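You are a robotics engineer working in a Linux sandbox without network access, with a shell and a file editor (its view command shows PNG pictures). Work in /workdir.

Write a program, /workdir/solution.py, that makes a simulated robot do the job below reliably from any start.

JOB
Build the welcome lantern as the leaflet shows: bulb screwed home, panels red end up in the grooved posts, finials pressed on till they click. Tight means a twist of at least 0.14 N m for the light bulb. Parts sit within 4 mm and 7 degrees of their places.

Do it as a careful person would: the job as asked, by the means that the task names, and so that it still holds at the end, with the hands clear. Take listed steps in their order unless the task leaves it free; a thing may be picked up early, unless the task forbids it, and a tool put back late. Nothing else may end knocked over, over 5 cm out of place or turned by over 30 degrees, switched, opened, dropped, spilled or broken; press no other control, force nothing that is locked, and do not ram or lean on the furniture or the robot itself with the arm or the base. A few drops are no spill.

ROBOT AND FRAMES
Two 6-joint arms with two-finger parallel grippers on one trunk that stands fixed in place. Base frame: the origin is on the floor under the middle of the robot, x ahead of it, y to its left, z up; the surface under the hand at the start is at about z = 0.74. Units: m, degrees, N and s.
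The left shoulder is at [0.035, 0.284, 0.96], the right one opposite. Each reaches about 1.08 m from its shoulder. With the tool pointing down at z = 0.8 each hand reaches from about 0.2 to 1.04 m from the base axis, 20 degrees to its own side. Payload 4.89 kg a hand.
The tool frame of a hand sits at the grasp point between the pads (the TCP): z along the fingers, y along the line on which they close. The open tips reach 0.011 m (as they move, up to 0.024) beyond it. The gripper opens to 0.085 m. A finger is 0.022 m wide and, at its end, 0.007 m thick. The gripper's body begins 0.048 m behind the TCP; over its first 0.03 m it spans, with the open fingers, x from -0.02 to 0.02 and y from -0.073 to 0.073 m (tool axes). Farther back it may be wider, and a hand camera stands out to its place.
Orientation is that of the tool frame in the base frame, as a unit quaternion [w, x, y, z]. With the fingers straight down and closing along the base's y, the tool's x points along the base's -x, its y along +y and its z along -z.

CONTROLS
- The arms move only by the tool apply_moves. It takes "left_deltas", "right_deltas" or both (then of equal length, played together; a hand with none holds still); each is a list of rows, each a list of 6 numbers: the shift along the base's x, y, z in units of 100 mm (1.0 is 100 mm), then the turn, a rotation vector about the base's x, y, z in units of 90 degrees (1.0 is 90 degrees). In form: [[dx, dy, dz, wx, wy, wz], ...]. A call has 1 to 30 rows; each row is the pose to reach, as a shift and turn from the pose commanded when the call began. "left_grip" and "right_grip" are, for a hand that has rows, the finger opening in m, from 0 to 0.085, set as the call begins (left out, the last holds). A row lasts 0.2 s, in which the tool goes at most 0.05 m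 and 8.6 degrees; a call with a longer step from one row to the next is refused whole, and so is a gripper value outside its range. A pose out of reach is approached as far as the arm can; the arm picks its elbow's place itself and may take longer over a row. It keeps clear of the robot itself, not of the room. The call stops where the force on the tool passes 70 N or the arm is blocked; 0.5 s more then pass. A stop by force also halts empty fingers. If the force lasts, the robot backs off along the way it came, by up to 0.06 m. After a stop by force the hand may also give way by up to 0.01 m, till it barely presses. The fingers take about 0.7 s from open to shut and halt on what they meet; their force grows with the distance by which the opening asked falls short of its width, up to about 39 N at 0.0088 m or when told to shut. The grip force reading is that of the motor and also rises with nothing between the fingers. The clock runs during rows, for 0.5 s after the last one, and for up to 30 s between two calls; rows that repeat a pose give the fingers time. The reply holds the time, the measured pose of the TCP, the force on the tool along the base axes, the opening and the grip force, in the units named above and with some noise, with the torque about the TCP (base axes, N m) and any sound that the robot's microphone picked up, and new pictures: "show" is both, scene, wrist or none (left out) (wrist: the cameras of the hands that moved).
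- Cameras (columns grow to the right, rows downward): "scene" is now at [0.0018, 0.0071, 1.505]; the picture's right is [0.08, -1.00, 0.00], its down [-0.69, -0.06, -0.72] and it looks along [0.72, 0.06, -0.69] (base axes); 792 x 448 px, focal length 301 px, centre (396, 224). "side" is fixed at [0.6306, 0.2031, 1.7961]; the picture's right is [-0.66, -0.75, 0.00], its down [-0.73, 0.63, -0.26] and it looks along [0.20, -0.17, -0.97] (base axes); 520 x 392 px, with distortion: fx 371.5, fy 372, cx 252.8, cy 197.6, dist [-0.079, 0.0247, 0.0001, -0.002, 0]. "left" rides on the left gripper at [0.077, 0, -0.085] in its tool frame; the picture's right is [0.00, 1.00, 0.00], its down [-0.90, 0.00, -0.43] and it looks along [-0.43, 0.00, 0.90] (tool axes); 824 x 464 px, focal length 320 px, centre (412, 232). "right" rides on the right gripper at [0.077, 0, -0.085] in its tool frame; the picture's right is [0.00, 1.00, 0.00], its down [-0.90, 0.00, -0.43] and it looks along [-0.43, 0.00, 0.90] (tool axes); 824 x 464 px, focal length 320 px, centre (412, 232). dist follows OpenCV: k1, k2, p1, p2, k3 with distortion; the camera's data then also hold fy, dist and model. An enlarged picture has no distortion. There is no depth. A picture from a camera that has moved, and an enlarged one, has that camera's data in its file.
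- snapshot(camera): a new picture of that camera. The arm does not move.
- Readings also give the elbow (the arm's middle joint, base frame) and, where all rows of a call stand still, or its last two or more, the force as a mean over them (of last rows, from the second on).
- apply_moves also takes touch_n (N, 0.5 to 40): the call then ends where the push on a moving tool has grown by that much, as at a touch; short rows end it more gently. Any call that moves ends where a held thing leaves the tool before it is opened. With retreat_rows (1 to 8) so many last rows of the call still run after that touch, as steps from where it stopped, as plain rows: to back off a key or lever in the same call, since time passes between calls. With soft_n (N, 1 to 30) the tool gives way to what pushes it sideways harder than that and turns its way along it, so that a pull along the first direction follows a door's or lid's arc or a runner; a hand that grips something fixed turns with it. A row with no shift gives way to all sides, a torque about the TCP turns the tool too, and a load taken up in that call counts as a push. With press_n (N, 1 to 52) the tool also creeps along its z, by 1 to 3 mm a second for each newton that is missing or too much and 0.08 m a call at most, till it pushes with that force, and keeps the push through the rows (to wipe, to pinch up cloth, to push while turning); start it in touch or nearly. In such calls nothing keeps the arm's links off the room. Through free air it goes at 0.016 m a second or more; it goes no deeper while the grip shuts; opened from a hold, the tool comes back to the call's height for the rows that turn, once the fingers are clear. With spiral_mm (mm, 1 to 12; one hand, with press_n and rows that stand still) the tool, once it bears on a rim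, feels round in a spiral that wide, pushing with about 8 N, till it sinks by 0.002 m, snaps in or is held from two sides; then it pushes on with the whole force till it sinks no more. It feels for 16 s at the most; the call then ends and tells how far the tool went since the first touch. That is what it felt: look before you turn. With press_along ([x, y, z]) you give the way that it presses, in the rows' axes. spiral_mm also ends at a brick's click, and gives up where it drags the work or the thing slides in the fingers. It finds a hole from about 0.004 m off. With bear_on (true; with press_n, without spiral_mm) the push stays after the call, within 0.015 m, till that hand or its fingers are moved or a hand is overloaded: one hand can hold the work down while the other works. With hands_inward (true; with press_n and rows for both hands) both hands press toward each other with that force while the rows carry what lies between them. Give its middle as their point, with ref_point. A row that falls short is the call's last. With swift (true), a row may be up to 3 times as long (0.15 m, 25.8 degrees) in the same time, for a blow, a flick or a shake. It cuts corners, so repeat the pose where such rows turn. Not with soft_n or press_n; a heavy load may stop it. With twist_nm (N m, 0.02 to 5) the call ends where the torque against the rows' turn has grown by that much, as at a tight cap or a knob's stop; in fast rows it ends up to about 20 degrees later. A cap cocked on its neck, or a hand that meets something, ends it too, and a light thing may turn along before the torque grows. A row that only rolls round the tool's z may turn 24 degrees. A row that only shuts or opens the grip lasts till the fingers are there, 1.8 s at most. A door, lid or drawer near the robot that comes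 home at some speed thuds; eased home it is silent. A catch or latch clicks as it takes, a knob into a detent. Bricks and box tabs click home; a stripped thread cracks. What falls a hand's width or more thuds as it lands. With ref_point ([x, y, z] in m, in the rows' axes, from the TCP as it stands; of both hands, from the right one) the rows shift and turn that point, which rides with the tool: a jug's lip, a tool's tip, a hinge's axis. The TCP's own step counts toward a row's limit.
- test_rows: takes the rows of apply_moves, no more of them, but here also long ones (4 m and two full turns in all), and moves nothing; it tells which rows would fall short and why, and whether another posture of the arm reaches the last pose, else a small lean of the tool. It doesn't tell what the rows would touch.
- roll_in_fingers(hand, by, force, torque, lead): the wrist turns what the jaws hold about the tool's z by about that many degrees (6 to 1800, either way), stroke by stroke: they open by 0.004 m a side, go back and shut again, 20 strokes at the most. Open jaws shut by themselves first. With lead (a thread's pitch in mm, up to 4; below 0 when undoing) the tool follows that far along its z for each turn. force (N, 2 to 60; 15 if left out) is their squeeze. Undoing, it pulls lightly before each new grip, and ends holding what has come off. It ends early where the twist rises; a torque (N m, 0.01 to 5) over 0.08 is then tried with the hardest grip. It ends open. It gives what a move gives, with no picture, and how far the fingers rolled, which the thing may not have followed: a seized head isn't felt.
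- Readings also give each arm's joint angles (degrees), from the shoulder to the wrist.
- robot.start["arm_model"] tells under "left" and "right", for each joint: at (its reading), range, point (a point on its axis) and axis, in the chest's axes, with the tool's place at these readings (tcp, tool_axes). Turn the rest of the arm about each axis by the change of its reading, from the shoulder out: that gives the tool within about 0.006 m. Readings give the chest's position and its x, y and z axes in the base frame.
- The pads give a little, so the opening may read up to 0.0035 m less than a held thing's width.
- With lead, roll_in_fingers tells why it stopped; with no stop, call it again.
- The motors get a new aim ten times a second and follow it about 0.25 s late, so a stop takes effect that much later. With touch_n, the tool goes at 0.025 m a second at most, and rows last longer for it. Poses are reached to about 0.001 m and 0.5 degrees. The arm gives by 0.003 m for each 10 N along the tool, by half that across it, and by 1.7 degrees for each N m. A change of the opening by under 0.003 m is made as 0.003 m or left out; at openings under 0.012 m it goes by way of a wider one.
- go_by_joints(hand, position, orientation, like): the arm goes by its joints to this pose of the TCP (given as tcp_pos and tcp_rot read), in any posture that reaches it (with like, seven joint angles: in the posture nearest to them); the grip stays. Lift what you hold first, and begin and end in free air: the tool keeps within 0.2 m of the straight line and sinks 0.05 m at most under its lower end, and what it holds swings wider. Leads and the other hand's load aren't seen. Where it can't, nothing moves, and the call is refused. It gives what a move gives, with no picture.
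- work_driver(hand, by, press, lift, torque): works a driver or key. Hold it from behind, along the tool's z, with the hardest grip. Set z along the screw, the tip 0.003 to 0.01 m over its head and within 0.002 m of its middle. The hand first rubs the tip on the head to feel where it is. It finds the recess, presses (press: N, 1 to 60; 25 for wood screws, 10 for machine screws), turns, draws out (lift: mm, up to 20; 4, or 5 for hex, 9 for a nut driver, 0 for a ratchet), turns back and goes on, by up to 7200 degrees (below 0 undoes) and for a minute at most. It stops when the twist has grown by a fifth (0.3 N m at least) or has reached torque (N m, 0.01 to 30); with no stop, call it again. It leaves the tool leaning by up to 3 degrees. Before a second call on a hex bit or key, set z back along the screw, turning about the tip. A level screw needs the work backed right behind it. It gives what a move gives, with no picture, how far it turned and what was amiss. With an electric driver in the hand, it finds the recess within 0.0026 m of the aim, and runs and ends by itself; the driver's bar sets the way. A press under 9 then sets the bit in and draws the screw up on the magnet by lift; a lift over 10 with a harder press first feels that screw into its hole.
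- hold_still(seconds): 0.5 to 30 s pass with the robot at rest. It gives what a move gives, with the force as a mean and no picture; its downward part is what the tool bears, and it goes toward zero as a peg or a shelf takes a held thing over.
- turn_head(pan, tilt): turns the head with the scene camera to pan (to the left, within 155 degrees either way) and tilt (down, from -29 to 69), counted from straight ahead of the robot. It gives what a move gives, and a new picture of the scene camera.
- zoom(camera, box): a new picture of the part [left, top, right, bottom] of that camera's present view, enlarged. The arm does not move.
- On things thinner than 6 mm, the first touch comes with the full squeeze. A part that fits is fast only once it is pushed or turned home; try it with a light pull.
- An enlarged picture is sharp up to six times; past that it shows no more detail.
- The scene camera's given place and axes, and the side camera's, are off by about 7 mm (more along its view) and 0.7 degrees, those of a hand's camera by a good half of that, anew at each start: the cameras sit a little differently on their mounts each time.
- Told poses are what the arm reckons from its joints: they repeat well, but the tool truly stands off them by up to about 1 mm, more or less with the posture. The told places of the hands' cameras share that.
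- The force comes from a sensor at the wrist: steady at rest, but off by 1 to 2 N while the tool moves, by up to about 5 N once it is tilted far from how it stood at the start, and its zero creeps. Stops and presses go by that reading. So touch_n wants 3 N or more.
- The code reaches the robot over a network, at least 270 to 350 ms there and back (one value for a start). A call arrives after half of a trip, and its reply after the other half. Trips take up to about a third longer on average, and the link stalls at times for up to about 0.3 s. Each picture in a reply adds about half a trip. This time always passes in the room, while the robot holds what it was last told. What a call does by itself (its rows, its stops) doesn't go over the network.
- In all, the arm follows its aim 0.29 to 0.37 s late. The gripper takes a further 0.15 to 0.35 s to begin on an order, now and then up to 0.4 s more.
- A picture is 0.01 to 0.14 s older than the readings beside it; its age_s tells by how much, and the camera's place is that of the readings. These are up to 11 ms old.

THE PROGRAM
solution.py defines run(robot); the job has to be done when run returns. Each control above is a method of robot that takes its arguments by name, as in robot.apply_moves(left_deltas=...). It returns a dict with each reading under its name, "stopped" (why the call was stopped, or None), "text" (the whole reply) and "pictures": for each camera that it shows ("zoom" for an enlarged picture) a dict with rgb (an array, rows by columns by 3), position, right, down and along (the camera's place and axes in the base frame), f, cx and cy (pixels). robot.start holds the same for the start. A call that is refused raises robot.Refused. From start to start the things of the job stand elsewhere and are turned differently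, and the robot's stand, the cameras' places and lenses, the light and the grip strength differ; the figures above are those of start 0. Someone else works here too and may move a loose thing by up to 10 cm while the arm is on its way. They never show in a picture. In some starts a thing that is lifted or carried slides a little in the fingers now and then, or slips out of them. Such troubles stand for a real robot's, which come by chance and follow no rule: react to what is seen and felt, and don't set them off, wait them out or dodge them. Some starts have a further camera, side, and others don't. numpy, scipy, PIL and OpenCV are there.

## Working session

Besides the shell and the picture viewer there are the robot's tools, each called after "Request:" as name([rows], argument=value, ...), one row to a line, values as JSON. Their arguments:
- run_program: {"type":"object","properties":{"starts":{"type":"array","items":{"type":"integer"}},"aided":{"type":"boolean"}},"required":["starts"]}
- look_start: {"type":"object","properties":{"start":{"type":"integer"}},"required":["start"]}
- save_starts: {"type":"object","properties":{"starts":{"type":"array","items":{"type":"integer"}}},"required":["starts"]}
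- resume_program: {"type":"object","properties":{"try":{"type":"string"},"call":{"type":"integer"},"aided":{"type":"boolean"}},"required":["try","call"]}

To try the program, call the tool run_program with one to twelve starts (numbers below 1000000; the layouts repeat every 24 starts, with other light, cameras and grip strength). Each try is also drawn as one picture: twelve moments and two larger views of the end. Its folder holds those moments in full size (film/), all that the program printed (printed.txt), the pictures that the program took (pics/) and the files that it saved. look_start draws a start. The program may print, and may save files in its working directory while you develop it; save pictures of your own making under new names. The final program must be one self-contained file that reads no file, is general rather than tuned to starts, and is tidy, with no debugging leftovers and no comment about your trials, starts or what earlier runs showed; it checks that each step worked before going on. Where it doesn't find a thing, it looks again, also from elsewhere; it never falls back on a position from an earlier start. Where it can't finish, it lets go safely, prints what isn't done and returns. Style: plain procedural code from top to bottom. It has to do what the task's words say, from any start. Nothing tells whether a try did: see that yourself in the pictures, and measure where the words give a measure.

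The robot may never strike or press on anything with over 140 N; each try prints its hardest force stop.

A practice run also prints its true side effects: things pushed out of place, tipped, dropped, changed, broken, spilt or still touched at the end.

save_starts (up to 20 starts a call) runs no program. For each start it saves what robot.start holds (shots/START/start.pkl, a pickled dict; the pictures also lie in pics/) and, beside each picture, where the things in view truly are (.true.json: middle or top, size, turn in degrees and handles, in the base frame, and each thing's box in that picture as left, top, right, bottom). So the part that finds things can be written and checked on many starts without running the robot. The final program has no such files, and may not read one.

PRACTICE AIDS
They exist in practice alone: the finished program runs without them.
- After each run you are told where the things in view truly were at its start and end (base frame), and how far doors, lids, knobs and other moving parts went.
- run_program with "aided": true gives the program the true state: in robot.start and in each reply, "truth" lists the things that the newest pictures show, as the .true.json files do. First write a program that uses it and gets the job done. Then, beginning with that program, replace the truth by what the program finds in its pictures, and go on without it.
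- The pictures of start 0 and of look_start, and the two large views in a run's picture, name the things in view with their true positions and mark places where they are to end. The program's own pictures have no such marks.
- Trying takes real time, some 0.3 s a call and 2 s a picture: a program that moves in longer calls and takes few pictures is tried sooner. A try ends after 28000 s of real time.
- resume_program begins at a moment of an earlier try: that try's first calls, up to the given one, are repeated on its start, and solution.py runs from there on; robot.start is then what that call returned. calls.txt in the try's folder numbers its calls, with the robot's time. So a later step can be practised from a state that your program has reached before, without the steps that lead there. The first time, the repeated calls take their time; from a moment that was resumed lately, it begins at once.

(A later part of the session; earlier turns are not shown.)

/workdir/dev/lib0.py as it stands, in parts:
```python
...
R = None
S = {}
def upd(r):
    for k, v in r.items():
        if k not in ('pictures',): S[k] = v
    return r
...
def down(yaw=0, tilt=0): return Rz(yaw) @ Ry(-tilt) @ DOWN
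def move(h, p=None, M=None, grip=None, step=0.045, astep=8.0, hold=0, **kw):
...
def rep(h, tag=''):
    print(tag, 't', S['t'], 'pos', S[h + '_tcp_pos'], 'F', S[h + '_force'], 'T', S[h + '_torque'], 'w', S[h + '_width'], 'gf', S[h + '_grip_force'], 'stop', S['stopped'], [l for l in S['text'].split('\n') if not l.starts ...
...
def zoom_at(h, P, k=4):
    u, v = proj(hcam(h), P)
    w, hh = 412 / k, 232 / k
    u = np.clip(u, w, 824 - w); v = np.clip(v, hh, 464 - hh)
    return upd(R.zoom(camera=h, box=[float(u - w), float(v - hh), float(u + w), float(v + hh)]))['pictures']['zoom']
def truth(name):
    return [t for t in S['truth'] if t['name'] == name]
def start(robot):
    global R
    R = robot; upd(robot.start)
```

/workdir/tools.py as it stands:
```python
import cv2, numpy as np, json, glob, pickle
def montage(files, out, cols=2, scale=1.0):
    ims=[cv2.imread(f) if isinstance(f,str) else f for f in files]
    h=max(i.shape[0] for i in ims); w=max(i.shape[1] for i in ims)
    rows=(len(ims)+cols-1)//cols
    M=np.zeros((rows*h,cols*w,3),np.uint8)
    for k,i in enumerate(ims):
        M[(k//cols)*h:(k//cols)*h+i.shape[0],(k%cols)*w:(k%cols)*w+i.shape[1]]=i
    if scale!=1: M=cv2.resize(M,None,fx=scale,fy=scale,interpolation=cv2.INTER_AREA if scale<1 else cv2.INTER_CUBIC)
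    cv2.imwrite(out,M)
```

View /workdir/pics/a.png

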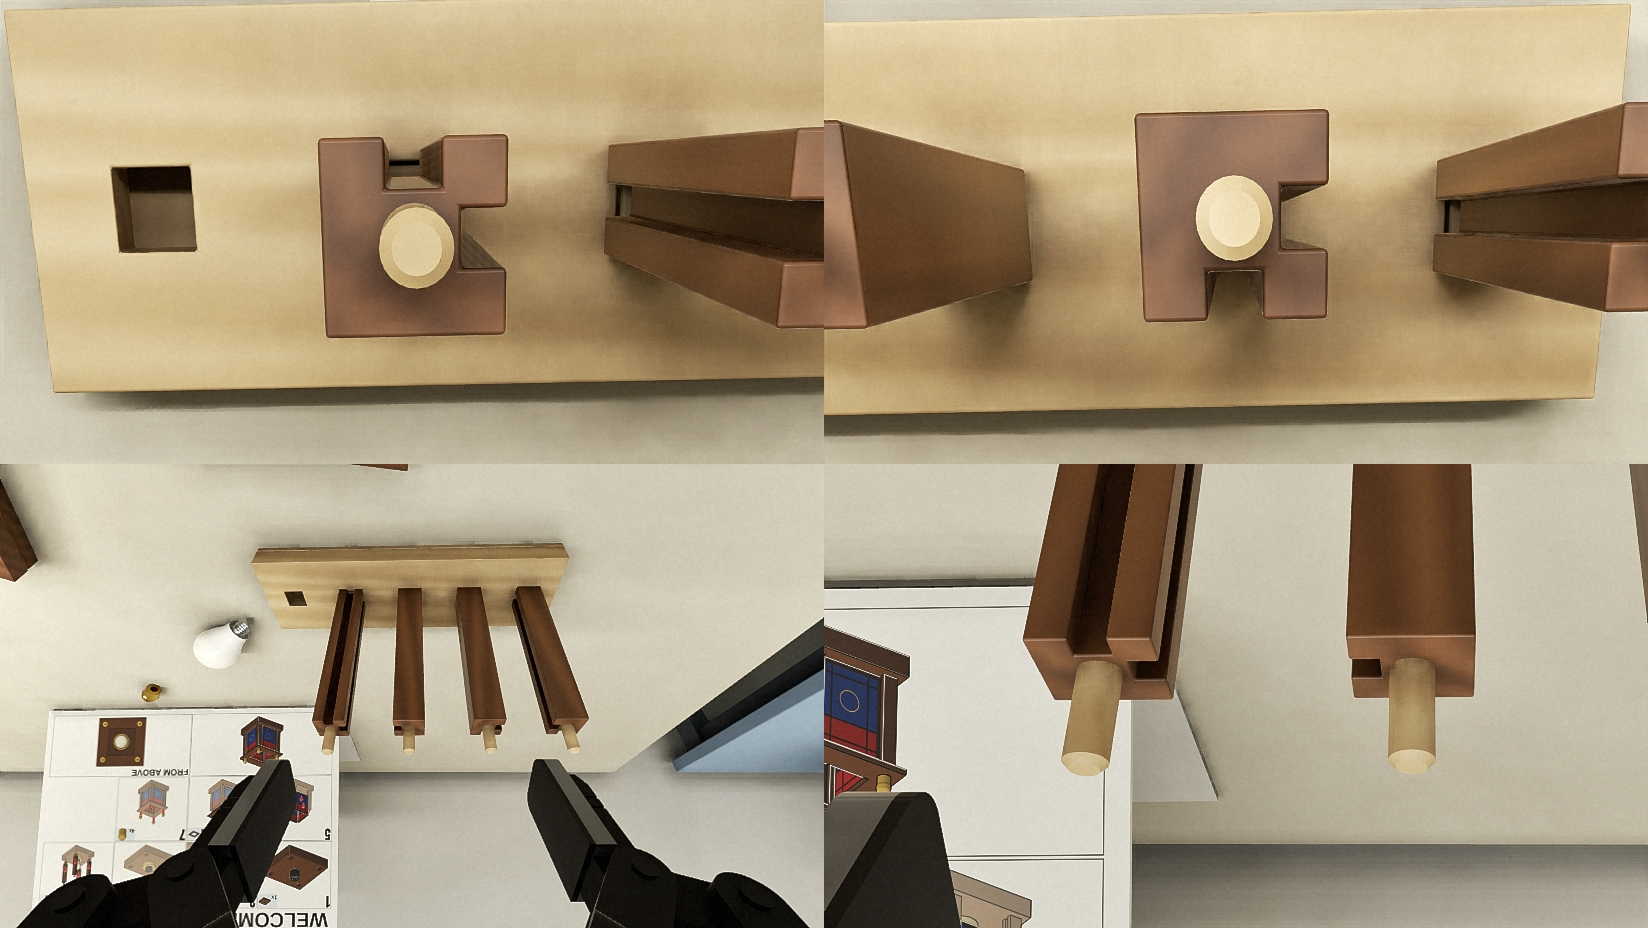

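View /workdir/pics/b.png

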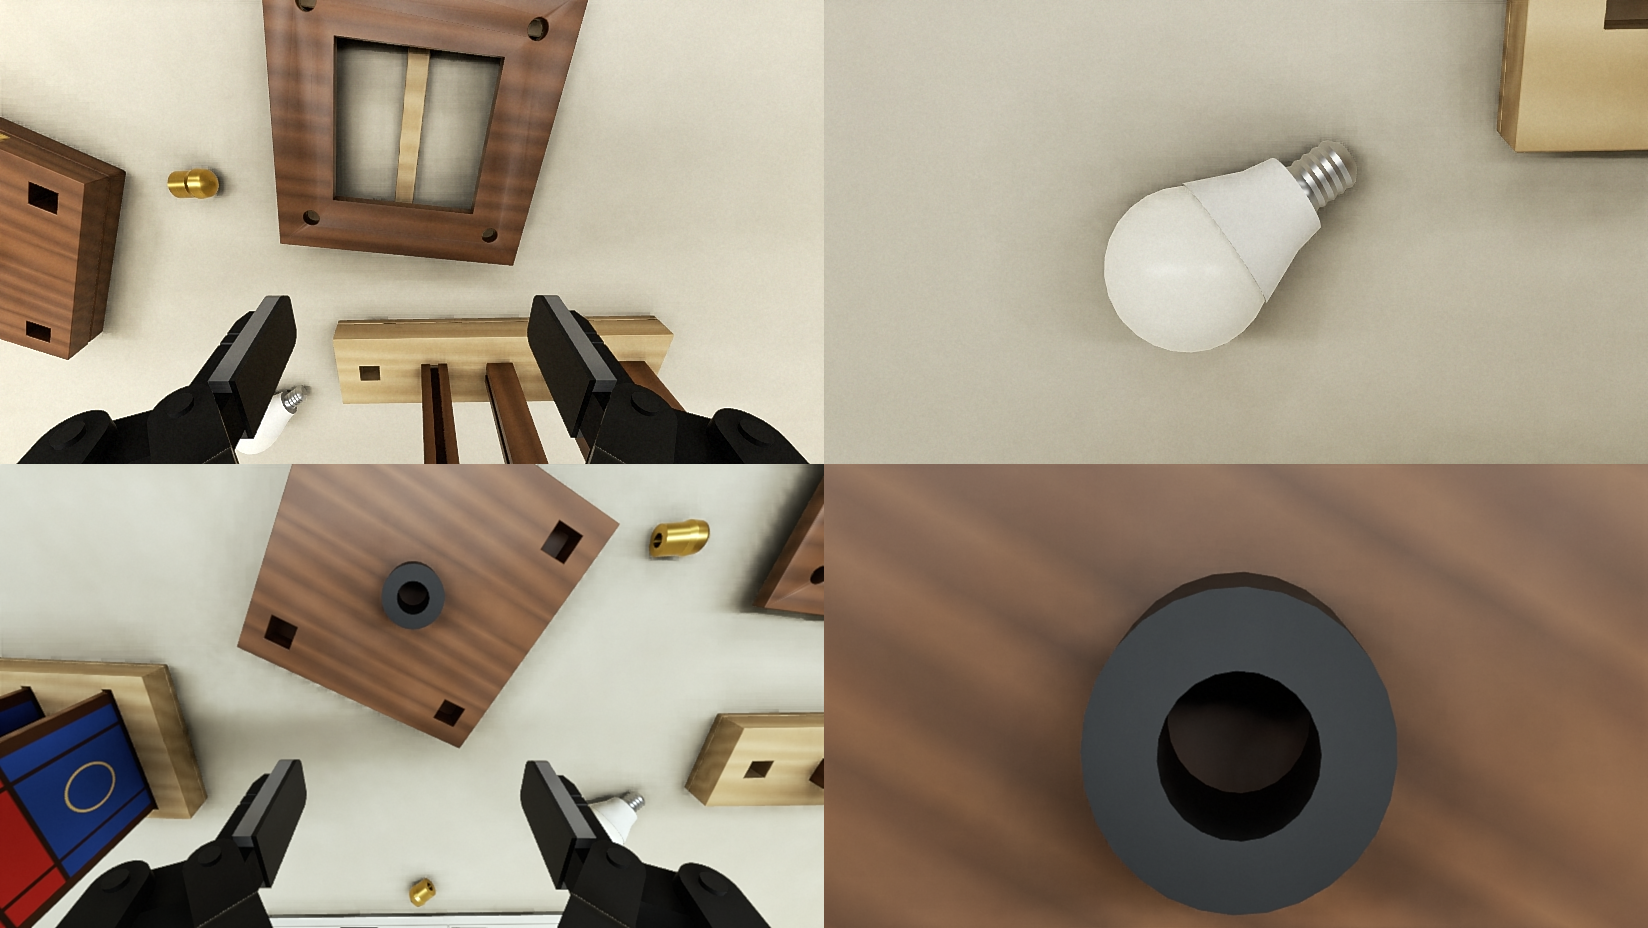

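View /workdir/pics/c.png

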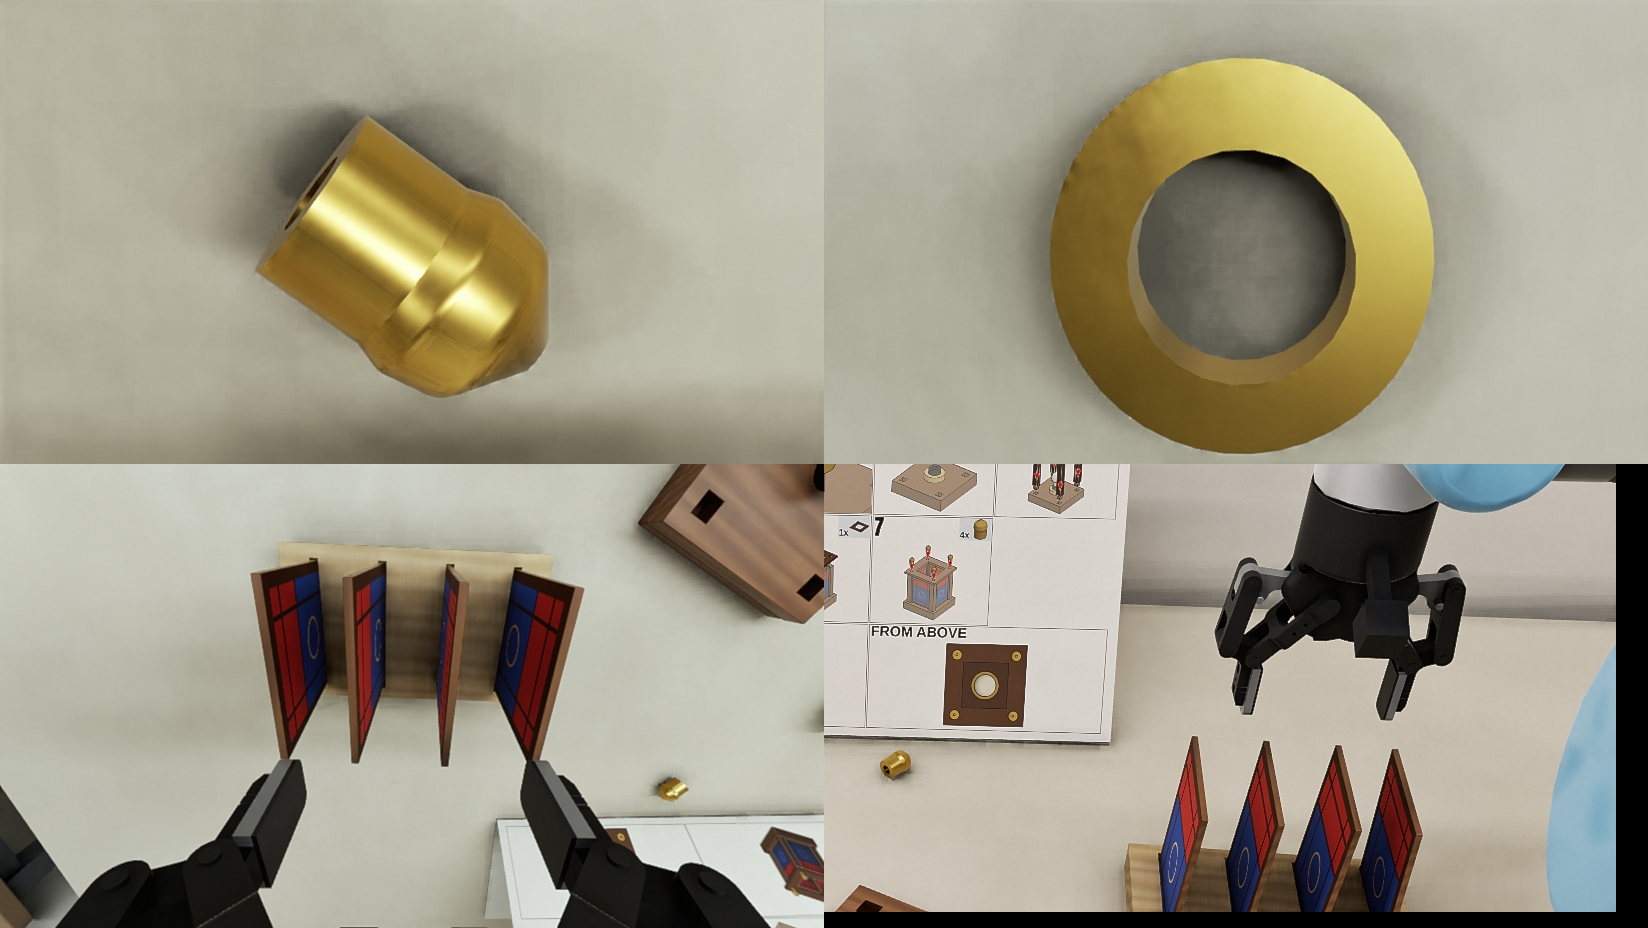

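```bash
cd /workdir; cat > dev/e2.py <<'EOF'
import time
def save(r, name):
    for k, p in r['pictures'].items():
        pickle.dump(dict(p, S={a: b for a, b in S.items() if a != 'arm_model'}), open(f'{name}_{k}.pkl', 'wb'))
def zm(h, box, name):
    r = upd(R.zoom(camera=h, box=box)); save(r, name)
def run(robot):
    start(robot)
    B = np.array([0.751, -0.001, 0.77])
    move('left', [0.5, 0.45, 1.05], down(0), hold=1)
    h = 'right'
    zm(h, [130, 270, 370, 405], 'fingL'); zm(h, [454, 270, 694, 405], 'fingR')
    move(h, [0.74, 0.0, 1.0], down(0), hold=1)
    for i, (yaw, tilt, z) in enumerate([(0, 0, .9), (90, 0, .9), (170, 0, .9), (-90, 0, .9), (0, 25, .9), (0, 0, .98), (45, -20, .92)]):
        M = down(yaw, tilt)
        p = np.array([0.75, 0, z]) - M @ [0, 0, 0] * 0
        if tilt: p = B - M[:, 2] * 0.14 - M[:, 0] * 0.0
        if yaw == -90: move(h, None, down(40))
        move(h, p, M, hold=2); rep(h)
        zm(h, [137, 0, 687, 310], f'base{i}')
    move(h, [0.751, -0.001, 0.9], down(0), grip=0.05, hold=1, show='wrist'); 
    move(h, [0.751, -0.001, 0.797], down(0), hold=1); rep(h)
    move(h, grip=0.0, hold=3); rep(h, 'grip')
    r = upd(R.hold_still(seconds=1)); rep(h, 'still')
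    move(h, [0.751, -0.001, 0.82], down(0), hold=3, show='wrist'); rep(h, 'lift')
    move(h, [0.70, 0.03, 0.82], down(35), hold=3, show='wrist'); rep(h, 'moved')
    move(h, [0.70, 0.03, 0.78], down(35), touch_n=6); rep(h, 'down')
    move(h, grip=0.06, hold=3); rep(h, 'open')
    move(h, [0.70, 0.03, 0.9], down(35), hold=3, show='wrist'); rep(h, 'up')
    print(truth('lantern base'))
EOF
cat dev/lib0.py dev/e2.py > solution.py
```

```text
(no output)
```

Request:
run_program(starts=[0], aided=true)

```text
start 0: the program ran to its end; ended at 56 s after 28 calls; force stops 0; side effects: none; picture: runs/004_start0/film.png
truly, at the start (base frame, m): lantern base middle [0.751, -0.001, 0.768], turned -118.0 degrees; brass ring middle [0.634, -0.237, 0.747], turned -141.0 degrees; grooved post middle [0.871, 0.448, 0.828], turned -89.0 degrees; silk panel middle [0.863, -0.199, 0.809], turned -2.0 degrees; grooved post middle [0.872, 0.398, 0.828], turned 1.0 degrees; silk panel middle [0.861, -0.249, 0.809], turned -2.0 degrees; grooved post middle [0.873, 0.348, 0.828], turned -89.0 degrees; silk panel middle [0.859, -0.298, 0.809], turned -2.0 degrees; grooved post middle [0.874, 0.298, 0.828], turned 91.0 degrees; silk panel middle [0.857, -0.343, 0.809], turned -2.0 degrees; top frame middle [0.695, 0.281, 0.758], turned -96.0 degrees; light bulb middle [0.933, 0.158, 0.756], turned 88.0 degrees; brass finial middle [0.726, 0.149, 0.749], turned -85.0 degrees; brass finial middle [1.037, 0.008, 0.749], turned 134.0 degrees; brass finial middle [0.651, -0.135, 0.749], turned -126.0 degrees; brass finial middle [0.64, -0.329, 0.749], turned -75.0 degrees
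truly, at the end (base frame, m): lantern base middle [0.7, 0.03, 0.768], turned -77.0 degrees; brass ring middle [0.634, -0.237, 0.747], turned -141.0 degrees; grooved post middle [0.871, 0.448, 0.828], turned -89.0 degrees; silk panel middle [0.863, -0.199, 0.809], turned -2.0 degrees; grooved post middle [0.872, 0.398, 0.828], turned 1.0 degrees; silk panel middle [0.861, -0.249, 0.809], turned -2.0 degrees; grooved post middle [0.873, 0.348, 0.828], turned -89.0 degrees; silk panel middle [0.859, -0.298, 0.809], turned -2.0 degrees; grooved post middle [0.874, 0.298, 0.828], turned 91.0 degrees; silk panel middle [0.857, -0.343, 0.809], turned -2.0 degrees; top frame middle [0.695, 0.281, 0.758], turned -96.0 degrees; light bulb middle [0.933, 0.158, 0.756], turned 88.0 degrees; brass finial middle [0.726, 0.149, 0.749], turned -85.0 degrees; brass finial middle [1.037, 0.008, 0.749], turned 134.0 degrees; brass finial middle [0.651, -0.135, 0.749], turned -126.0 degrees; brass finial middle [0.64, -0.329, 0.749], turned -75.0 degrees
"]
 t 30.2 pos [0.6912, -0.0007, 0.8969] F [-1.2, -1.7, 0.5] T [0.26, -0.13, 0.09] w 0.0851 gf 0.1 stop None ["right joints allow a turn about the tool's z of: [150.0, -200.0]"]
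 t 32.9 pos [0.7505, -0.0002, 0.98] F [-0.2, -0.1, 0.0] T [0.03, 0.0, -0.03] w 0.0851 gf 0.0 stop None ["right joints allow a turn about the tool's z of: [150.0, -190.0]"]
 t 35.3 pos [0.7722, 0.0209, 0.9284] F [1.0, -0.9, -0.5] T [0.14, 0.15, -0.04] w 0.0851 gf 0.0 stop None ['right hand out of reach, approached as far as the arm can: row 5 (row 5: joint 3 at its end (1 is at the shoulder); short by 0.006 m and 3.0 degrees)', "right joints allow a turn about the tool's z of: [180.0, -170.0]"]
 t 40.0 pos [0.7518, -0.0012, 0.7973] F [0.3, -0.9, 0.8] T [0.15, 0.04, -0.01] w 0.0504 gf 0.1 stop None ["right joints allow a turn about the tool's z of: [150.0, -190.0]"]
grip t 42.4 pos [0.7518, -0.0009, 0.7975] F [0.3, 0.6, 0.7] T [0.23, 0.05, -0.17] w 0.0255 gf 39.4 stop None ["right joints allow a turn about the tool's z of: [150.0, -190.0]"]
still t 44.1 pos [0.7518, -0.0009, 0.7975] F [0.3, 0.8, 1.0] T [0.11, 0.04, -0.37] w 0.0255 gf 38.9 stop None []
lift t 46.0 pos [0.7506, -0.0013, 0.8191] F [-0.3, -0.1, -11.0] T [0.03, -0.04, -0.01] w 0.0249 gf 39.1 stop None ["right joints allow a turn about the tool's z of: [150.0, -190.0]"]
moved t 48.7 pos [0.7002, 0.0304, 0.8203] F [0.3, -0.5, -10.4] T [0.09, 0.03, -0.01] w 0.0249 gf 38.7 stop None ["right joints allow a turn about the tool's z of: [180.0, -160.0]"]
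down t 51.0 pos [0.7, 0.0302, 0.7988] F [-0.7, -0.3, -8.3] T [0.03, -0.19, 0.03] w 0.0249 gf 38.7 stop stopped in row 1 (right hand): the force on the tool changed by as much as was asked; the commanded pose now lies on the row's line, as far along as the tool got ["right joints allow a turn about the tool's z of: [180.0, -160.0]", "stopped in row 1 (right hand): the force on the tool changed by as much as was asked; the commanded pose now lies on the row's line, as far along as the tool got"]
open t 53.6 pos [0.6999, 0.0302, 0.7988] F [-0.3, -0.8, 0.0] T [0.13, -0.04, 0.0] w 0.0605 gf 0.0 stop None ["right joints allow a turn about the tool's z of: [180.0, -160.0]"]
up t 55.8 pos [0.6998, 0.0298, 0.9006] F [-1.0, -1.0, -0.1] T [0.16, -0.13, -0.02] w 0.0605 gf 0.0 stop None ["right joints allow a turn about the tool's z of: [180.0, -160.0]"]
[{'name': 'lantern base', 'centre': [0.7, 0.03, 0.768], 'size': [0.15, 0.15, 0.056], 'yaw': -77.0, 'tilt': 0, 'foot_top_z': [0.74, 0.796]}]
```

```bash
cd /workdir; d=$(ls -d runs/* | tail -1); ls $d $d/pics | grep -v json
```

```text
runs/004_start0:
base0_zoom.pkl
base1_zoom.pkl
base2_zoom.pkl
base3_zoom.pkl
base4_zoom.pkl
base5_zoom.pkl
base6_zoom.pkl
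calls.txt
film
film.png
fingL_zoom.pkl
fingR_zoom.pkl
pics
printed.txt
solution.py

runs/004_start0/pics:
000_left.png
000_right.png
000_scene.png
000_side.png
002_zoom.png
003_zoom.png
007_zoom.png
010_zoom.png
012_zoom.png
016_zoom.png
019_zoom.png
022_zoom.png
024_zoom.png
025_right.png
031_right.png
032_right.png
036_right.png
```

```bash
cd /workdir; python3 -c "
from tools import *
d='runs/004_start0/pics/'
montage([d+x+'.png' for x in ('002_zoom','003_zoom','010_zoom','032_right')],'pics/a.png')
"
```

```text
(no output)
```

View /workdir/pics/a.png

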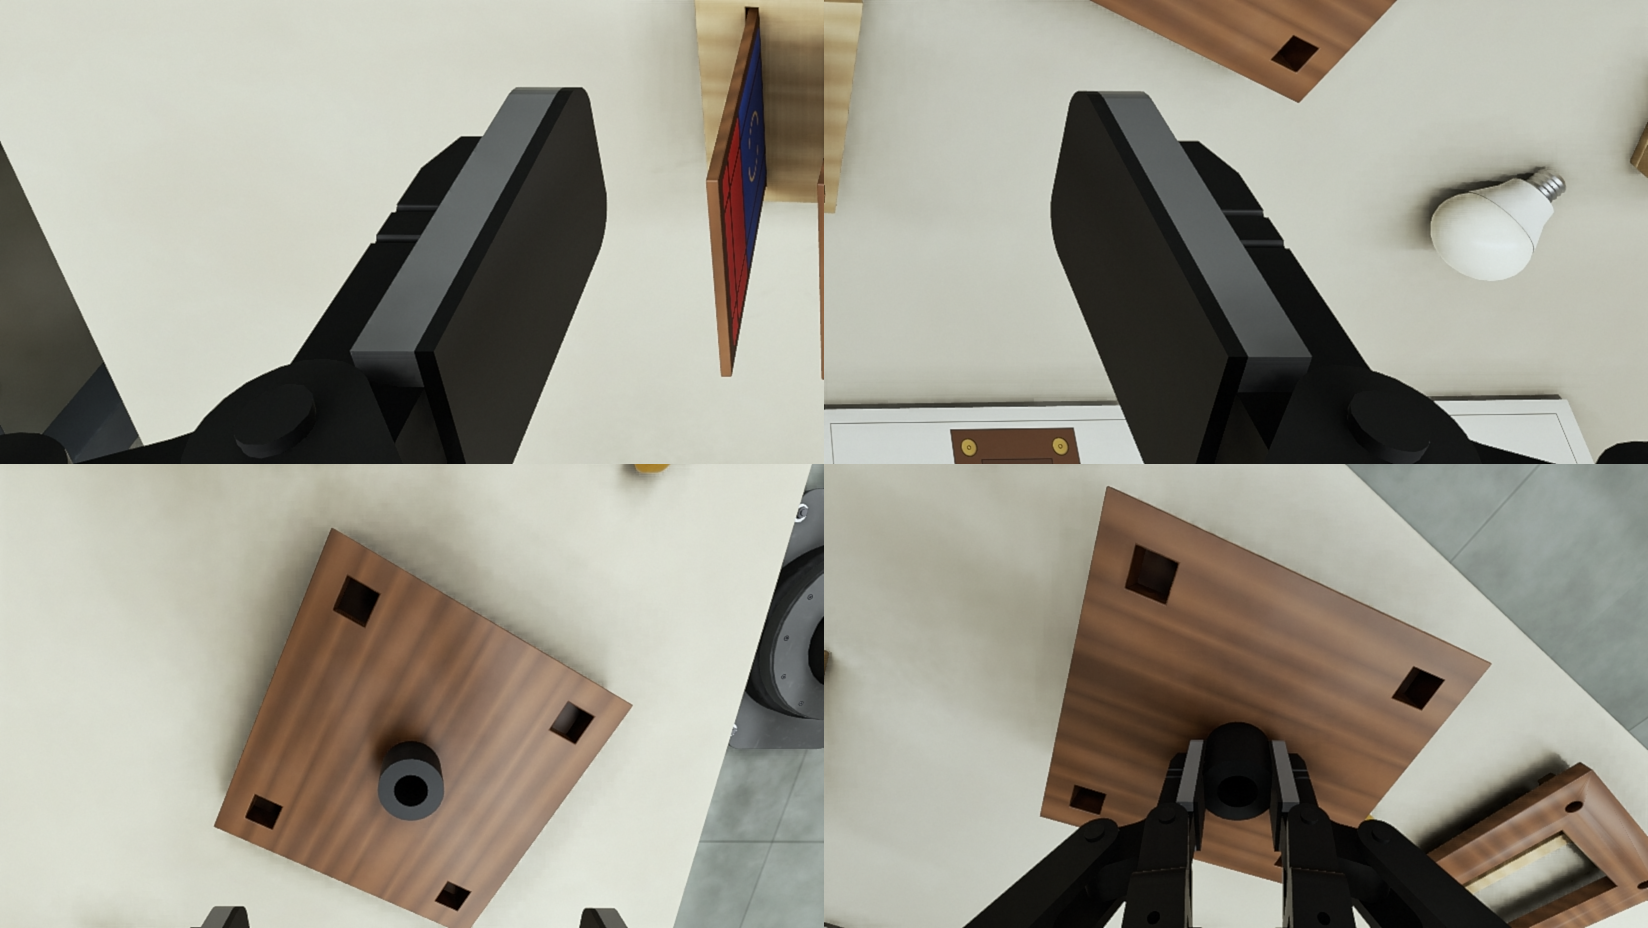

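```bash
cd /workdir; cat > dev/fit0.py <<'EOF'
import numpy as np, cv2, pickle, json
from scipy.spatial.transform import Rotation as Rot
from scipy.optimize import least_squares
def rv(v): return Rot.from_rotvec(v).as_matrix()
def Rz(d): return rv([0, 0, np.radians(d)])
def Ry(d): return rv([0, np.radians(d), 0])
def Rx(d): return rv([np.radians(d), 0, 0])
def mkview(p):
    A=np.array([p['right'],p['down'],p['along']],float)
    U,_,Vt=np.linalg.svd(A); A=U@Vt
    return dict(img=cv2.GaussianBlur(p['rgb'].astype(np.float32),(0,0),0.8),rgb=p['rgb'],C=np.array(p['position'],float),A=A,f=p['f'],c=np.array([p['cx'],p['cy']],float),S=p.get('S'))
def loadpng(f):
    p=json.load(open(f[:-4]+'.json')); p['rgb']=cv2.imread(f)[...,::-1].copy(); return mkview(p)
def corr(v,k):
    return dict(v,C=v['C']+np.asarray(k[:3])@v['A'],A=rv(k[3:6])@v['A'])
def proj(v,P):
    q=(np.asarray(P,float)-v['C'])@v['A'].T
    return v['c']+v['f']*q[...,:2]/q[...,2:]
def onplane(v,uv,z):
    uv=np.asarray(uv,float)
    d=np.concatenate([(uv-v['c'])/v['f'],np.ones(uv.shape[:-1]+(1,))],-1)@v['A']
    return v['C']+d*((z-v['C'][2])/d[...,2:])
def seg(a,b,n,m=0.1):
    a=np.array(a,float);b=np.array(b,float); t=np.linspace(m,1-m,n)[:,None]
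    return np.c_[a+(b-a)*t,np.tile((b-a)/np.linalg.norm(b-a),(n,1))]
def square(cx,cy,h,z,n):
    c=[(cx+h,cy+h,z),(cx-h,cy+h,z),(cx-h,cy-h,z),(cx+h,cy-h,z)]
    return np.vstack([seg(c[i],c[(i+1)%4],n) for i in range(4)])
def circle(cx,cy,r,z,n):
    a=np.arange(n)*2*np.pi/n
    return np.c_[cx+r*np.cos(a),cy+r*np.sin(a),np.full(n,z),-np.sin(a),np.cos(a),0*a]
def place(E,p,M): return np.c_[E[:,:3]@M.T+p,E[:,3:]@M.T]
def search(v,E,r):
    uv=proj(v,E[:,:3]); t=proj(v,E[:,:3]+1e-4*E[:,3:])-uv; t/=np.linalg.norm(t,axis=1,keepdims=True)+1e-12
    n=np.c_[-t[:,1],t[:,0]]; s=np.arange(-r-1,r+1.1,1.0)
    prof=0
    for o in (-2,-1,0,1,2):
        q=(uv[:,None]+n[:,None]*s[None,:,None]+t[:,None]*o-0.5).astype(np.float32)
        prof=prof+cv2.remap(v['img'],q[...,0],q[...,1],cv2.INTER_LINEAR,borderMode=cv2.BORDER_REPLICATE)/5
    g=np.linalg.norm(np.gradient(np.sqrt(prof),axis=1),axis=2)
    i=np.argmax((g*np.exp(-0.5*(s/r)**2))[:,1:-1],1)+1; k=np.arange(len(E))
    a,b,c=g[k,i-1],g[k,i],g[k,i+1]
    d=s[i]+np.clip(0.5*(a-c)/np.minimum(a-2*b+c,-1e-6),-1,1)
    H,W=v['img'].shape[:2]
    ok=(uv[:,0]>3)&(uv[:,0]<W-3)&(uv[:,1]>3)&(uv[:,1]<H-3)&(b>0.25)
    return uv+n*d[:,None],n,ok
def fit(fn,x,radii=(25,15,8,4,3),scale=None):
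    x=np.array(x,float)
    for r in radii:
        ob=[search(v,E,r) for v,E in fn(x)]
        def res(x): return np.concatenate([((proj(v,E[:,:3])-q)*n).sum(1)[ok] for (v,E),(q,n,ok) in zip(fn(x),ob)])
        o=least_squares(res,x,loss='cauchy',f_scale=max(0.5,r/5),x_scale='jac',max_nfev=15); x=o.x
    return x,o.fun
def draw(v,E,s=1):
    im=cv2.resize(v['rgb'][...,::-1].copy(),None,fx=s,fy=s,interpolation=cv2.INTER_CUBIC)
    for u in proj(v,E[:,:3]): cv2.circle(im,tuple(np.round((u*s-0.5)*16).astype(int)),16,(0,255,0),-1,cv2.LINE_AA,4)
    return im
EOF
cat > dev/m1.py <<'EOF'
from fit0 import *
import sys; sys.path.insert(0,'/workdir')
from tools import montage
V=[mkview(pickle.load(open(f'/workdir/runs/004_start0/base{i}_zoom.pkl','rb'))) for i in range(7)]
def model(zt,c,s,R,r,hs):
    return np.vstack([square(0,0,0.075,zt,20)]+[square(a*c,b*c,s,zt,4) for a in(-1,1) for b in(-1,1)]+[circle(0,0,R,zt+hs,24),circle(0,0,r,zt+hs,16)])
def fn0(x):
    E=place(model(0.77,.055,.007,.013,.0068,.026),[x[0],x[1],0],Rz(x[2]))
    return [(corr(v,x[3:9]),E) for v in V]
x,r=fit(fn0,[.751,-.001,-118,0,0,0,0,0,0]); print(x.round(4),np.median(abs(r)))
def fn(x):
    E=place(model(0.77,*x[9:]),[x[0],x[1],0],Rz(x[2]))
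    return [(corr(v,x[3:9]),E) for v in V]
x,r=fit(fn,np.r_[x,.055,.007,.013,.0068,.026],(6,4,3,3)); print(x.round(5),np.median(abs(r)))
np.save('/workdir/dev/k0r.npy',x[3:9])
for v in V:
    y,r=fit(lambda y:[(corr(v,x[3:9]),place(model(0.77,*x[9:]),[y[0],y[1],y[3]],Rz(y[2])))],np.r_[x[:3],0],(4,3)); print(((y-np.r_[x[:3],0])*[1e3,1e3,1,1e3]).round(2),np.median(abs(r)).round(2))
montage([draw(v,E) for v,E in fn(x)][:4],'/workdir/pics/a.png')
EOF
cd dev; python3 m1.py
```

```text
[ 7.511000e-01 -6.000000e-04 -1.178486e+02 -2.000000e-04 -2.900000e-03
 -6.100000e-03  1.100000e-03  9.000000e-04  3.100000e-03] 0.33982667308259706
[ 7.5107000e-01 -6.0000000e-04 -1.1784858e+02 -1.6000000e-04
 -2.9400000e-03 -6.1200000e-03  1.0600000e-03  8.5000000e-04
  3.1000000e-03  5.5000000e-02  7.0000000e-03  1.3000000e-02
  6.8000000e-03  2.6000000e-02] 0.33801719545937003
[ 0.07  0.07 -0.   -0.11] 0.21
[ 0.18 -0.02  0.01  0.1 ] 0.26
[-0.14 -0.16  0.03  0.13] 0.24
[-0.02  0.13 -0.01  0.08] 0.25
[ 0.03 -0.04  0.01 -0.37] 0.33
[ 0.18  0.05  0.   -0.35] 0.19
[ 0.07 -0.03 -0.01 -0.02] 0.26
```

```bash
cd /workdir/dev; python3 - <<'EOF'
s=open('fit0.py').read()
a=s.index("        o=least_squares"); b=s.index("def draw")
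s=s[:a]+'''        for _ in range(4):
            e=res(x); J=np.stack([(res(x+d)-e)/1e-6 for d in 1e-6*np.eye(len(x))],1)
            w=1/(1+(e/max(0.5,r/4))**2); H=J.T@(J*w[:,None])
            x=x-np.linalg.solve(H+1e-7*np.diag(np.diag(H))+1e-9*np.eye(len(x)),J.T@(w*e))
    return x,res(x)
'''+s[b:]
open('fit0.py','w').write(s)
EOF
python3 m1.py
```

```text
[ 7.511000e-01 -6.000000e-04 -1.178481e+02 -2.000000e-04 -3.000000e-03
 -6.100000e-03  1.300000e-03  8.000000e-04  3.100000e-03] 0.3385946957850889
[ 7.5107000e-01 -6.1000000e-04 -1.1782642e+02 -2.0000000e-04
 -3.0200000e-03 -6.2200000e-03  1.3200000e-03  6.5000000e-04
  3.4800000e-03  5.5010000e-02  7.2600000e-03  1.4490000e-02
  7.1100000e-03  2.6190000e-02] 0.20337577681843136
[ 0.05  0.07 -0.   -0.03] 0.15
[ 0.19 -0.01  0.    0.09] 0.15
[-0.19 -0.16  0.03  0.1 ] 0.15
[-0.    0.11 -0.01  0.08] 0.12
[-0.05 -0.    0.01 -0.34] 0.2
[ 0.19  0.06  0.01 -0.37] 0.1
[ 0.09 -0.04 -0.02 -0.04] 0.14
```

```bash
cd /workdir/dev; cat > m2.py <<'EOF'
from fit0 import *
import sys; sys.path.insert(0,'/workdir')
from tools import montage
k=np.load('k0r.npy'); d='/workdir/runs/003_start0/pics/'
v=corr(loadpng(d+'021_zoom.png'),k)
f=lambda x:[(v,np.vstack([circle(x[0],x[1],x[2],0.796,60),circle(x[0],x[1],x[3],0.796,40)]))]
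x,r=fit(f,[.751,-.0006,.0138,.007]); print('socket',x.round(5),np.median(abs(r))); ims=[draw(*f(x)[0])]
v=corr(loadpng(d+'028_zoom.png'),k)
f=lambda x:[(v,np.vstack([circle(x[0],x[1],x[2],0.754,60),circle(x[0],x[1],x[3],0.754,40)]))]
x,r=fit(f,[.634,-.237,.024,.0143]); print('ring',x.round(5),np.median(abs(r))); ims+=[draw(*f(x)[0])]
# finial profile from the silhouette
v=corr(loadpng(d+'025_zoom.png'),k)
pts=np.array([(367,116),(468,188),(502,199),(547,246),(548,340),(530,368),(441,398),(379,368),(358,342),(256,270)])
P=onplane(v,pts,0.749); print((P[:,:2]*1e3).round(1))
o=(P[0]+P[-1])/2; a=(P[4]+P[5])/2-o; a/=np.linalg.norm(a); b=np.cross([0,0,1],a)
print(np.c_[(P-o)@a,(P-o)@b].round(4)*1e3)
v=corr(loadpng(d+'030_right.png'),k)
P=onplane(v,[(251,573),(264,571),(343,578),(353,577),(456,581),(468,582),(572,585),(585,588),(284,757),(351,762),(443,765),(535,762)]-np.array([0,464]),0.873); print((P*1e3).round(1))
P=onplane(v,[(281,543),(551,554)]-np.array([0,464]),0.74); print((P*1e3).round(1))
montage(ims,'/workdir/pics/a.png')
EOF
python3 m2.py
```

```text
socket [ 7.5102e-01 -3.9000e-04  1.4500e-02  7.4800e-03] 0.19672856771686545
ring [ 0.63365 -0.23706  0.02598  0.01548] 0.24957245241727147
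[[ 636.2 -139.7]
 [ 642.9 -130.9]
 [ 643.9 -127.9]
 [ 648.5 -123.7]
 [ 658.1 -123.3]
 [ 661.1 -124.8]
 [ 664.3 -133.1]
 [ 661.1 -138.9]
 [ 658.4 -140.8]
 [ 651.  -149.9]]
[[ -0.5   9. ]
 [ 10.6   9. ]
 [ 13.7  10.1]
 [ 19.8   9. ]
 [ 26.    1.7]
 [ 26.5  -1.7]
 [ 22.   -9.3]
 [ 15.4 -10.3]
 [ 12.2  -9.3]
 [  0.5  -9. ]]
[[ 808.4 -339.9  873. ]
 [ 807.6 -334.3  873. ]
 [ 810.3 -301.1  873. ]
 [ 809.9 -296.8  873. ]
 [ 811.5 -252.7  873. ]
 [ 811.9 -247.6  873. ]
 [ 813.  -202.7  873. ]
 [ 814.2 -196.9  873. ]
 [ 903.5 -342.1  873. ]
 [ 906.8 -305.3  873. ]
 [ 908.7 -254.1  873. ]
 [ 906.5 -203.1  873. ]]
[[ 796.8 -374.5  740. ]
 [ 804.3 -161.5  740. ]]
```

```bash
cd /workdir/; python3 - <<'EOF'
import cv2,numpy as np
a=cv2.imread('runs/003_start0/pics/000_right.png').astype(int);b=cv2.imread('runs/004_start0/pics/000_right.png').astype(int)
print(abs(a-b).mean())
EOF
cat runs/003_start0/pics/028_zoom.json; echo; cat runs/003_start0/pics/025_zoom.json; echo;  cat runs/003_start0/pics/021_zoom.json; echo; cat runs/004_start0/pics/007_zoom.json; cat runs/004_start0/pics/022_zoom.json
```

```text
0.0
{"position": [0.6168, -0.237, 0.8838], "right": [0.0012, 1.0, 0.0005], "down": [0.9029, -0.0013, 0.4298], "along": [0.4298, 0.0001, -0.9029], "f": 961.1, "cx": 415.7, "cy": 550.7, "age_s": 0.031}
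{"position": [0.5931, -0.1354, 0.875], "right": [0.0012, 1.0, 0.0001], "down": [0.9032, -0.0012, 0.4293], "along": [0.4293, -0.0004, -0.9032], "f": 1602.1, "cx": 413.0, "cy": 259.0, "age_s": 0.034}
{"position": [0.7337, -0.0005, 0.9436], "right": [0.0013, 1.0, 0.0005], "down": [0.903, -0.0013, 0.4295], "along": [0.4295, -0.0001, -0.903], "f": 1602.1, "cx": 409.5, "cy": 784.0, "age_s": 0.044}
{"position": [0.6729, -0.0002, 0.9848], "right": [0.001, 1.0, 0.0002], "down": [0.9029, -0.0011, 0.4298], "along": [0.4298, -0.0003, -0.9029], "f": 479.6, "cx": 412.0, "cy": 347.3, "age_s": 0.037}{"position": [0.6733, -0.001, 1.0638], "right": [0.0018, 1.0, 0.003], "down": [0.9023, -0.003, 0.4311], "along": [0.4311, 0.0019, -0.9023], "f": 479.6, "cx": 412.0, "cy": 347.3, "age_s": 0.034}
```

View /workdir/pics/a.png

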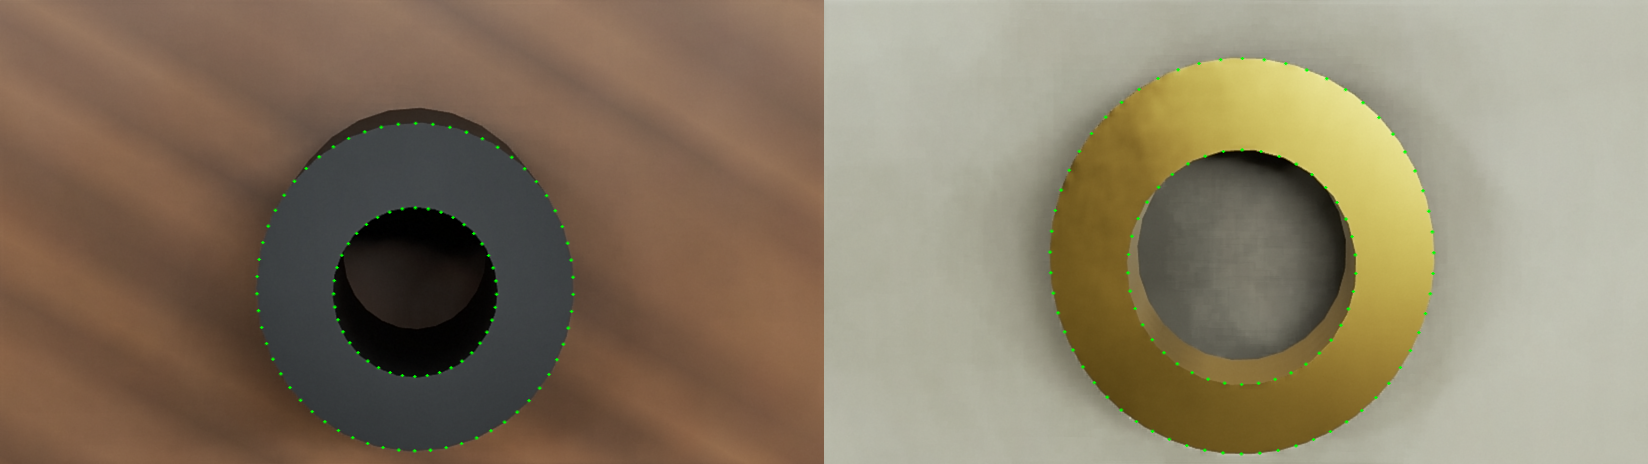

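```bash
cd /workdir; cat >> dev/lib0.py <<'EOF'
def save(r, name):
    for k, p in r['pictures'].items():
        pickle.dump(dict(p, S={a: b for a, b in S.items() if a != 'arm_model'}), open(f'{name}_{k}.pkl', 'wb'))
def zm(h, box, name):
    r = upd(R.zoom(camera=h, box=box)); save(r, name)
def za(h, P, k, name):
    p = zoom_at(h, P, k); save({'pictures': {'zoom': p}}, name)
EOF
cat > dev/e3.py <<'EOF'
def run(robot):
    start(robot)
    B = np.array([0.751, -0.001, 0.77])
    move('right', [0.5, -0.45, 1.05], down(0), hold=1)
    h = 'left'
    zm(h, [130, 270, 370, 405], 'fingL'); zm(h, [454, 270, 694, 405], 'fingR')
    move(h, [0.74, 0.0, 1.0], down(0), hold=1)
    for i, (yaw, tilt, z) in enumerate([(0, 0, .9), (-90, 0, .9), (-170, 0, .9), (90, 0, .9), (0, 25, .9)]):
        M = down(yaw, tilt)
        p = np.array([0.75, 0, z])
        if tilt: p = B - M[:, 2] * 0.14
        if yaw == 90: move(h, None, down(-40))
        move(h, p, M, hold=2)
        zm(h, [137, 0, 687, 310], f'base{i}')
    move(h, [0.70, 0.281, 0.92], down(0), hold=2); zm(h, [137, 0, 687, 310], 'frame0')
    move(h, [0.70, 0.281, 0.92], down(-90), hold=2); zm(h, [137, 0, 687, 310], 'frame1')
    move(h, [0.62, 0.281, 0.84], down(0,35), hold=2); zm(h, [137, 0, 687, 310], 'frame2')
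    move(h, [0.70, 0.2, 0.98], down(0), hold=2)
    move(h, [0.89, 0.158, 0.87], down(0,10), hold=2); za(h, [0.933, 0.158, 0.756], 4, 'bulb0')
    move(h, [0.89, 0.158, 0.87], down(-60,10), hold=2); za(h, [0.933, 0.158, 0.756], 4, 'bulb1')
    move(h, [0.85, 0.2, 0.98], down(0), hold=2)
    move(h, [0.80, 0.33, 0.96], down(0,30), hold=2); za(h, [0.873, 0.323, 0.895], 4, 'post0'); za(h, [0.873, 0.33, 0.76], 2, 'post0b')
    move(h, [0.90, 0.33, 0.95], down(0,0), hold=2); za(h, [0.873, 0.323, 0.895], 3, 'post1')
    move(h, [0.874, 0.298, 0.95], down(0,0), grip=0.032, hold=2)
    move(h, [0.874, 0.298, 0.892], down(1,0), hold=2); rep(h)
    move(h, grip=0.0, hold=3); rep(h)
    move(h, [0.874, 0.298, 0.93], down(1,0), hold=2); rep(h)
    move(h, [0.80, 0.25, 0.96], down(0,0), hold=2, show='wrist'); rep(h)
    za(h, [0.80, 0.25, 0.82], 6, 'held')
    print(truth('grooved post'))
    r = upd(R.zoom(camera='scene', box=[290, 130, 410, 220]))
    print(truth('grooved post'))
EOF
cat dev/lib0.py dev/e3.py > solution.py
```

```text
(no output)
```

Request:
run_program(starts=[0], aided=true)

```text
start 0: the program ran to its end; ended at 71 s after 39 calls; force stops 0; side effects: wl post4 is still touched; picture: runs/005_start0/film.png
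truly, at the start (base frame, m): lantern base middle [0.751, -0.001, 0.768], turned -118.0 degrees; brass ring middle [0.634, -0.237, 0.747], turned -141.0 degrees; grooved post middle [0.871, 0.448, 0.828], turned -89.0 degrees; silk panel middle [0.863, -0.199, 0.809], turned -2.0 degrees; grooved post middle [0.872, 0.398, 0.828], turned 1.0 degrees; silk panel middle [0.861, -0.249, 0.809], turned -2.0 degrees; grooved post middle [0.873, 0.348, 0.828], turned -89.0 degrees; silk panel middle [0.859, -0.298, 0.809], turned -2.0 degrees; grooved post middle [0.874, 0.298, 0.828], turned 91.0 degrees; silk panel middle [0.857, -0.343, 0.809], turned -2.0 degrees; top frame middle [0.695, 0.281, 0.758], turned -96.0 degrees; light bulb middle [0.933, 0.158, 0.756], turned 88.0 degrees; brass finial middle [0.726, 0.149, 0.749], turned -85.0 degrees; brass finial middle [1.037, 0.008, 0.749], turned 134.0 degrees; brass finial middle [0.651, -0.135, 0.749], turned -126.0 degrees; brass finial middle [0.64, -0.329, 0.749], turned -75.0 degrees
truly, at the end (base frame, m): lantern base middle [0.751, -0.001, 0.768], turned -118.0 degrees; brass ring middle [0.634, -0.237, 0.747], turned -141.0 degrees; grooved post middle [0.871, 0.448, 0.828], turned -89.0 degrees; silk panel middle [0.863, -0.199, 0.809], turned -2.0 degrees; grooved post middle [0.872, 0.398, 0.828], turned 1.0 degrees; silk panel middle [0.861, -0.249, 0.809], turned -2.0 degrees; grooved post middle [0.873, 0.348, 0.828], turned -89.0 degrees; silk panel middle [0.859, -0.298, 0.809], turned -2.0 degrees; grooved post middle [0.8, 0.25, 0.895], turned 90.0 degrees; silk panel middle [0.857, -0.343, 0.809], turned -2.0 degrees; top frame middle [0.695, 0.281, 0.758], turned -96.0 degrees; light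 bulb middle [0.933, 0.158, 0.756], turned 88.0 degrees; brass finial middle [0.726, 0.149, 0.749], turned -85.0 degrees; brass finial middle [1.037, 0.008, 0.749], turned 134.0 degrees; brass finial middle [0.651, -0.135, 0.749], turned -126.0 degrees; brass finial middle [0.64, -0.329, 0.749], turned -75.0 degrees
 t 63.8 pos [0.8738, 0.2978, 0.8921] F [-0.3, 0.4, 0.3] T [-0.07, -0.05, 0.0] w 0.0323 gf 0.1 stop None ["left joints allow a turn about the tool's z of: [170.0, -170.0]"]
 t 66.1 pos [0.8738, 0.2978, 0.8923] F [0.0, 0.3, 0.4] T [-0.06, -0.01, -0.01] w 0.02 gf 38.8 stop None ["left joints allow a turn about the tool's z of: [170.0, -170.0]"]
 t 67.7 pos [0.8739, 0.2979, 0.9298] F [0.3, 0.1, -0.6] T [-0.01, 0.05, -0.02] w 0.02 gf 38.8 stop None ["left joints allow a turn about the tool's z of: [170.0, -170.0]"]
 t 69.8 pos [0.8002, 0.25, 0.9596] F [0.0, 0.5, -0.6] T [-0.08, 0.01, -0.01] w 0.02 gf 38.9 stop None ["left joints allow a turn about the tool's z of: [170.0, -170.0]"]
[{'name': 'grooved post', 'centre': [0.871, 0.448, 0.828], 'size': [0.02, 0.02, 0.162], 'yaw': -89.0, 'tilt': 0, 'foot_top_z': [0.747, 0.909]}, {'name': 'grooved post', 'centre': [0.872, 0.398, 0.828], 'size': [0.02, 0.02, 0.162], 'yaw': 1.0, 'tilt': 0, 'foot_top_z': [0.747, 0.909]}, {'name': 'grooved post', 'centre': [0.873, 0.348, 0.828], 'size': [0.02, 0.02, 0.162], 'yaw': -89.0, 'tilt': 0, 'foot_top_z': [0.747, 0.909]}, {'name': 'grooved post', 'centre': [0.8, 0.25, 0.895], 'size': [0.02, 0.02, 0.162], 'yaw': 90.0, 'tilt': 0, 'foot_top_z': [0.814, 0.977]}]
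[{'name': 'grooved post', 'centre': [0.871, 0.448, 0.828], 'size': [0.02, 0.02, 0.162], 'yaw': -89.0, 'tilt': 0, 'foot_top_z': [0.747, 0.909]}, {'name': 'grooved post', 'centre': [0.872, 0.398, 0.828], 'size': [0.02, 0.02, 0.162], 'yaw': 1.0, 'tilt': 0, 'foot_top_z': [0.747, 0.909]}, {'name': 'grooved post', 'centre': [0.873, 0.348, 0.828], 'size': [0.02, 0.02, 0.162], 'yaw': -89.0, 'tilt': 0, 'foot_top_z': [0.747, 0.909]}, {'name': 'grooved post', 'centre': [0.8, 0.25, 0.895], 'size': [0.02, 0.02, 0.162], 'yaw': 90.0, 'tilt': 0, 'foot_top_z': [0.814, 0.977]}]
```

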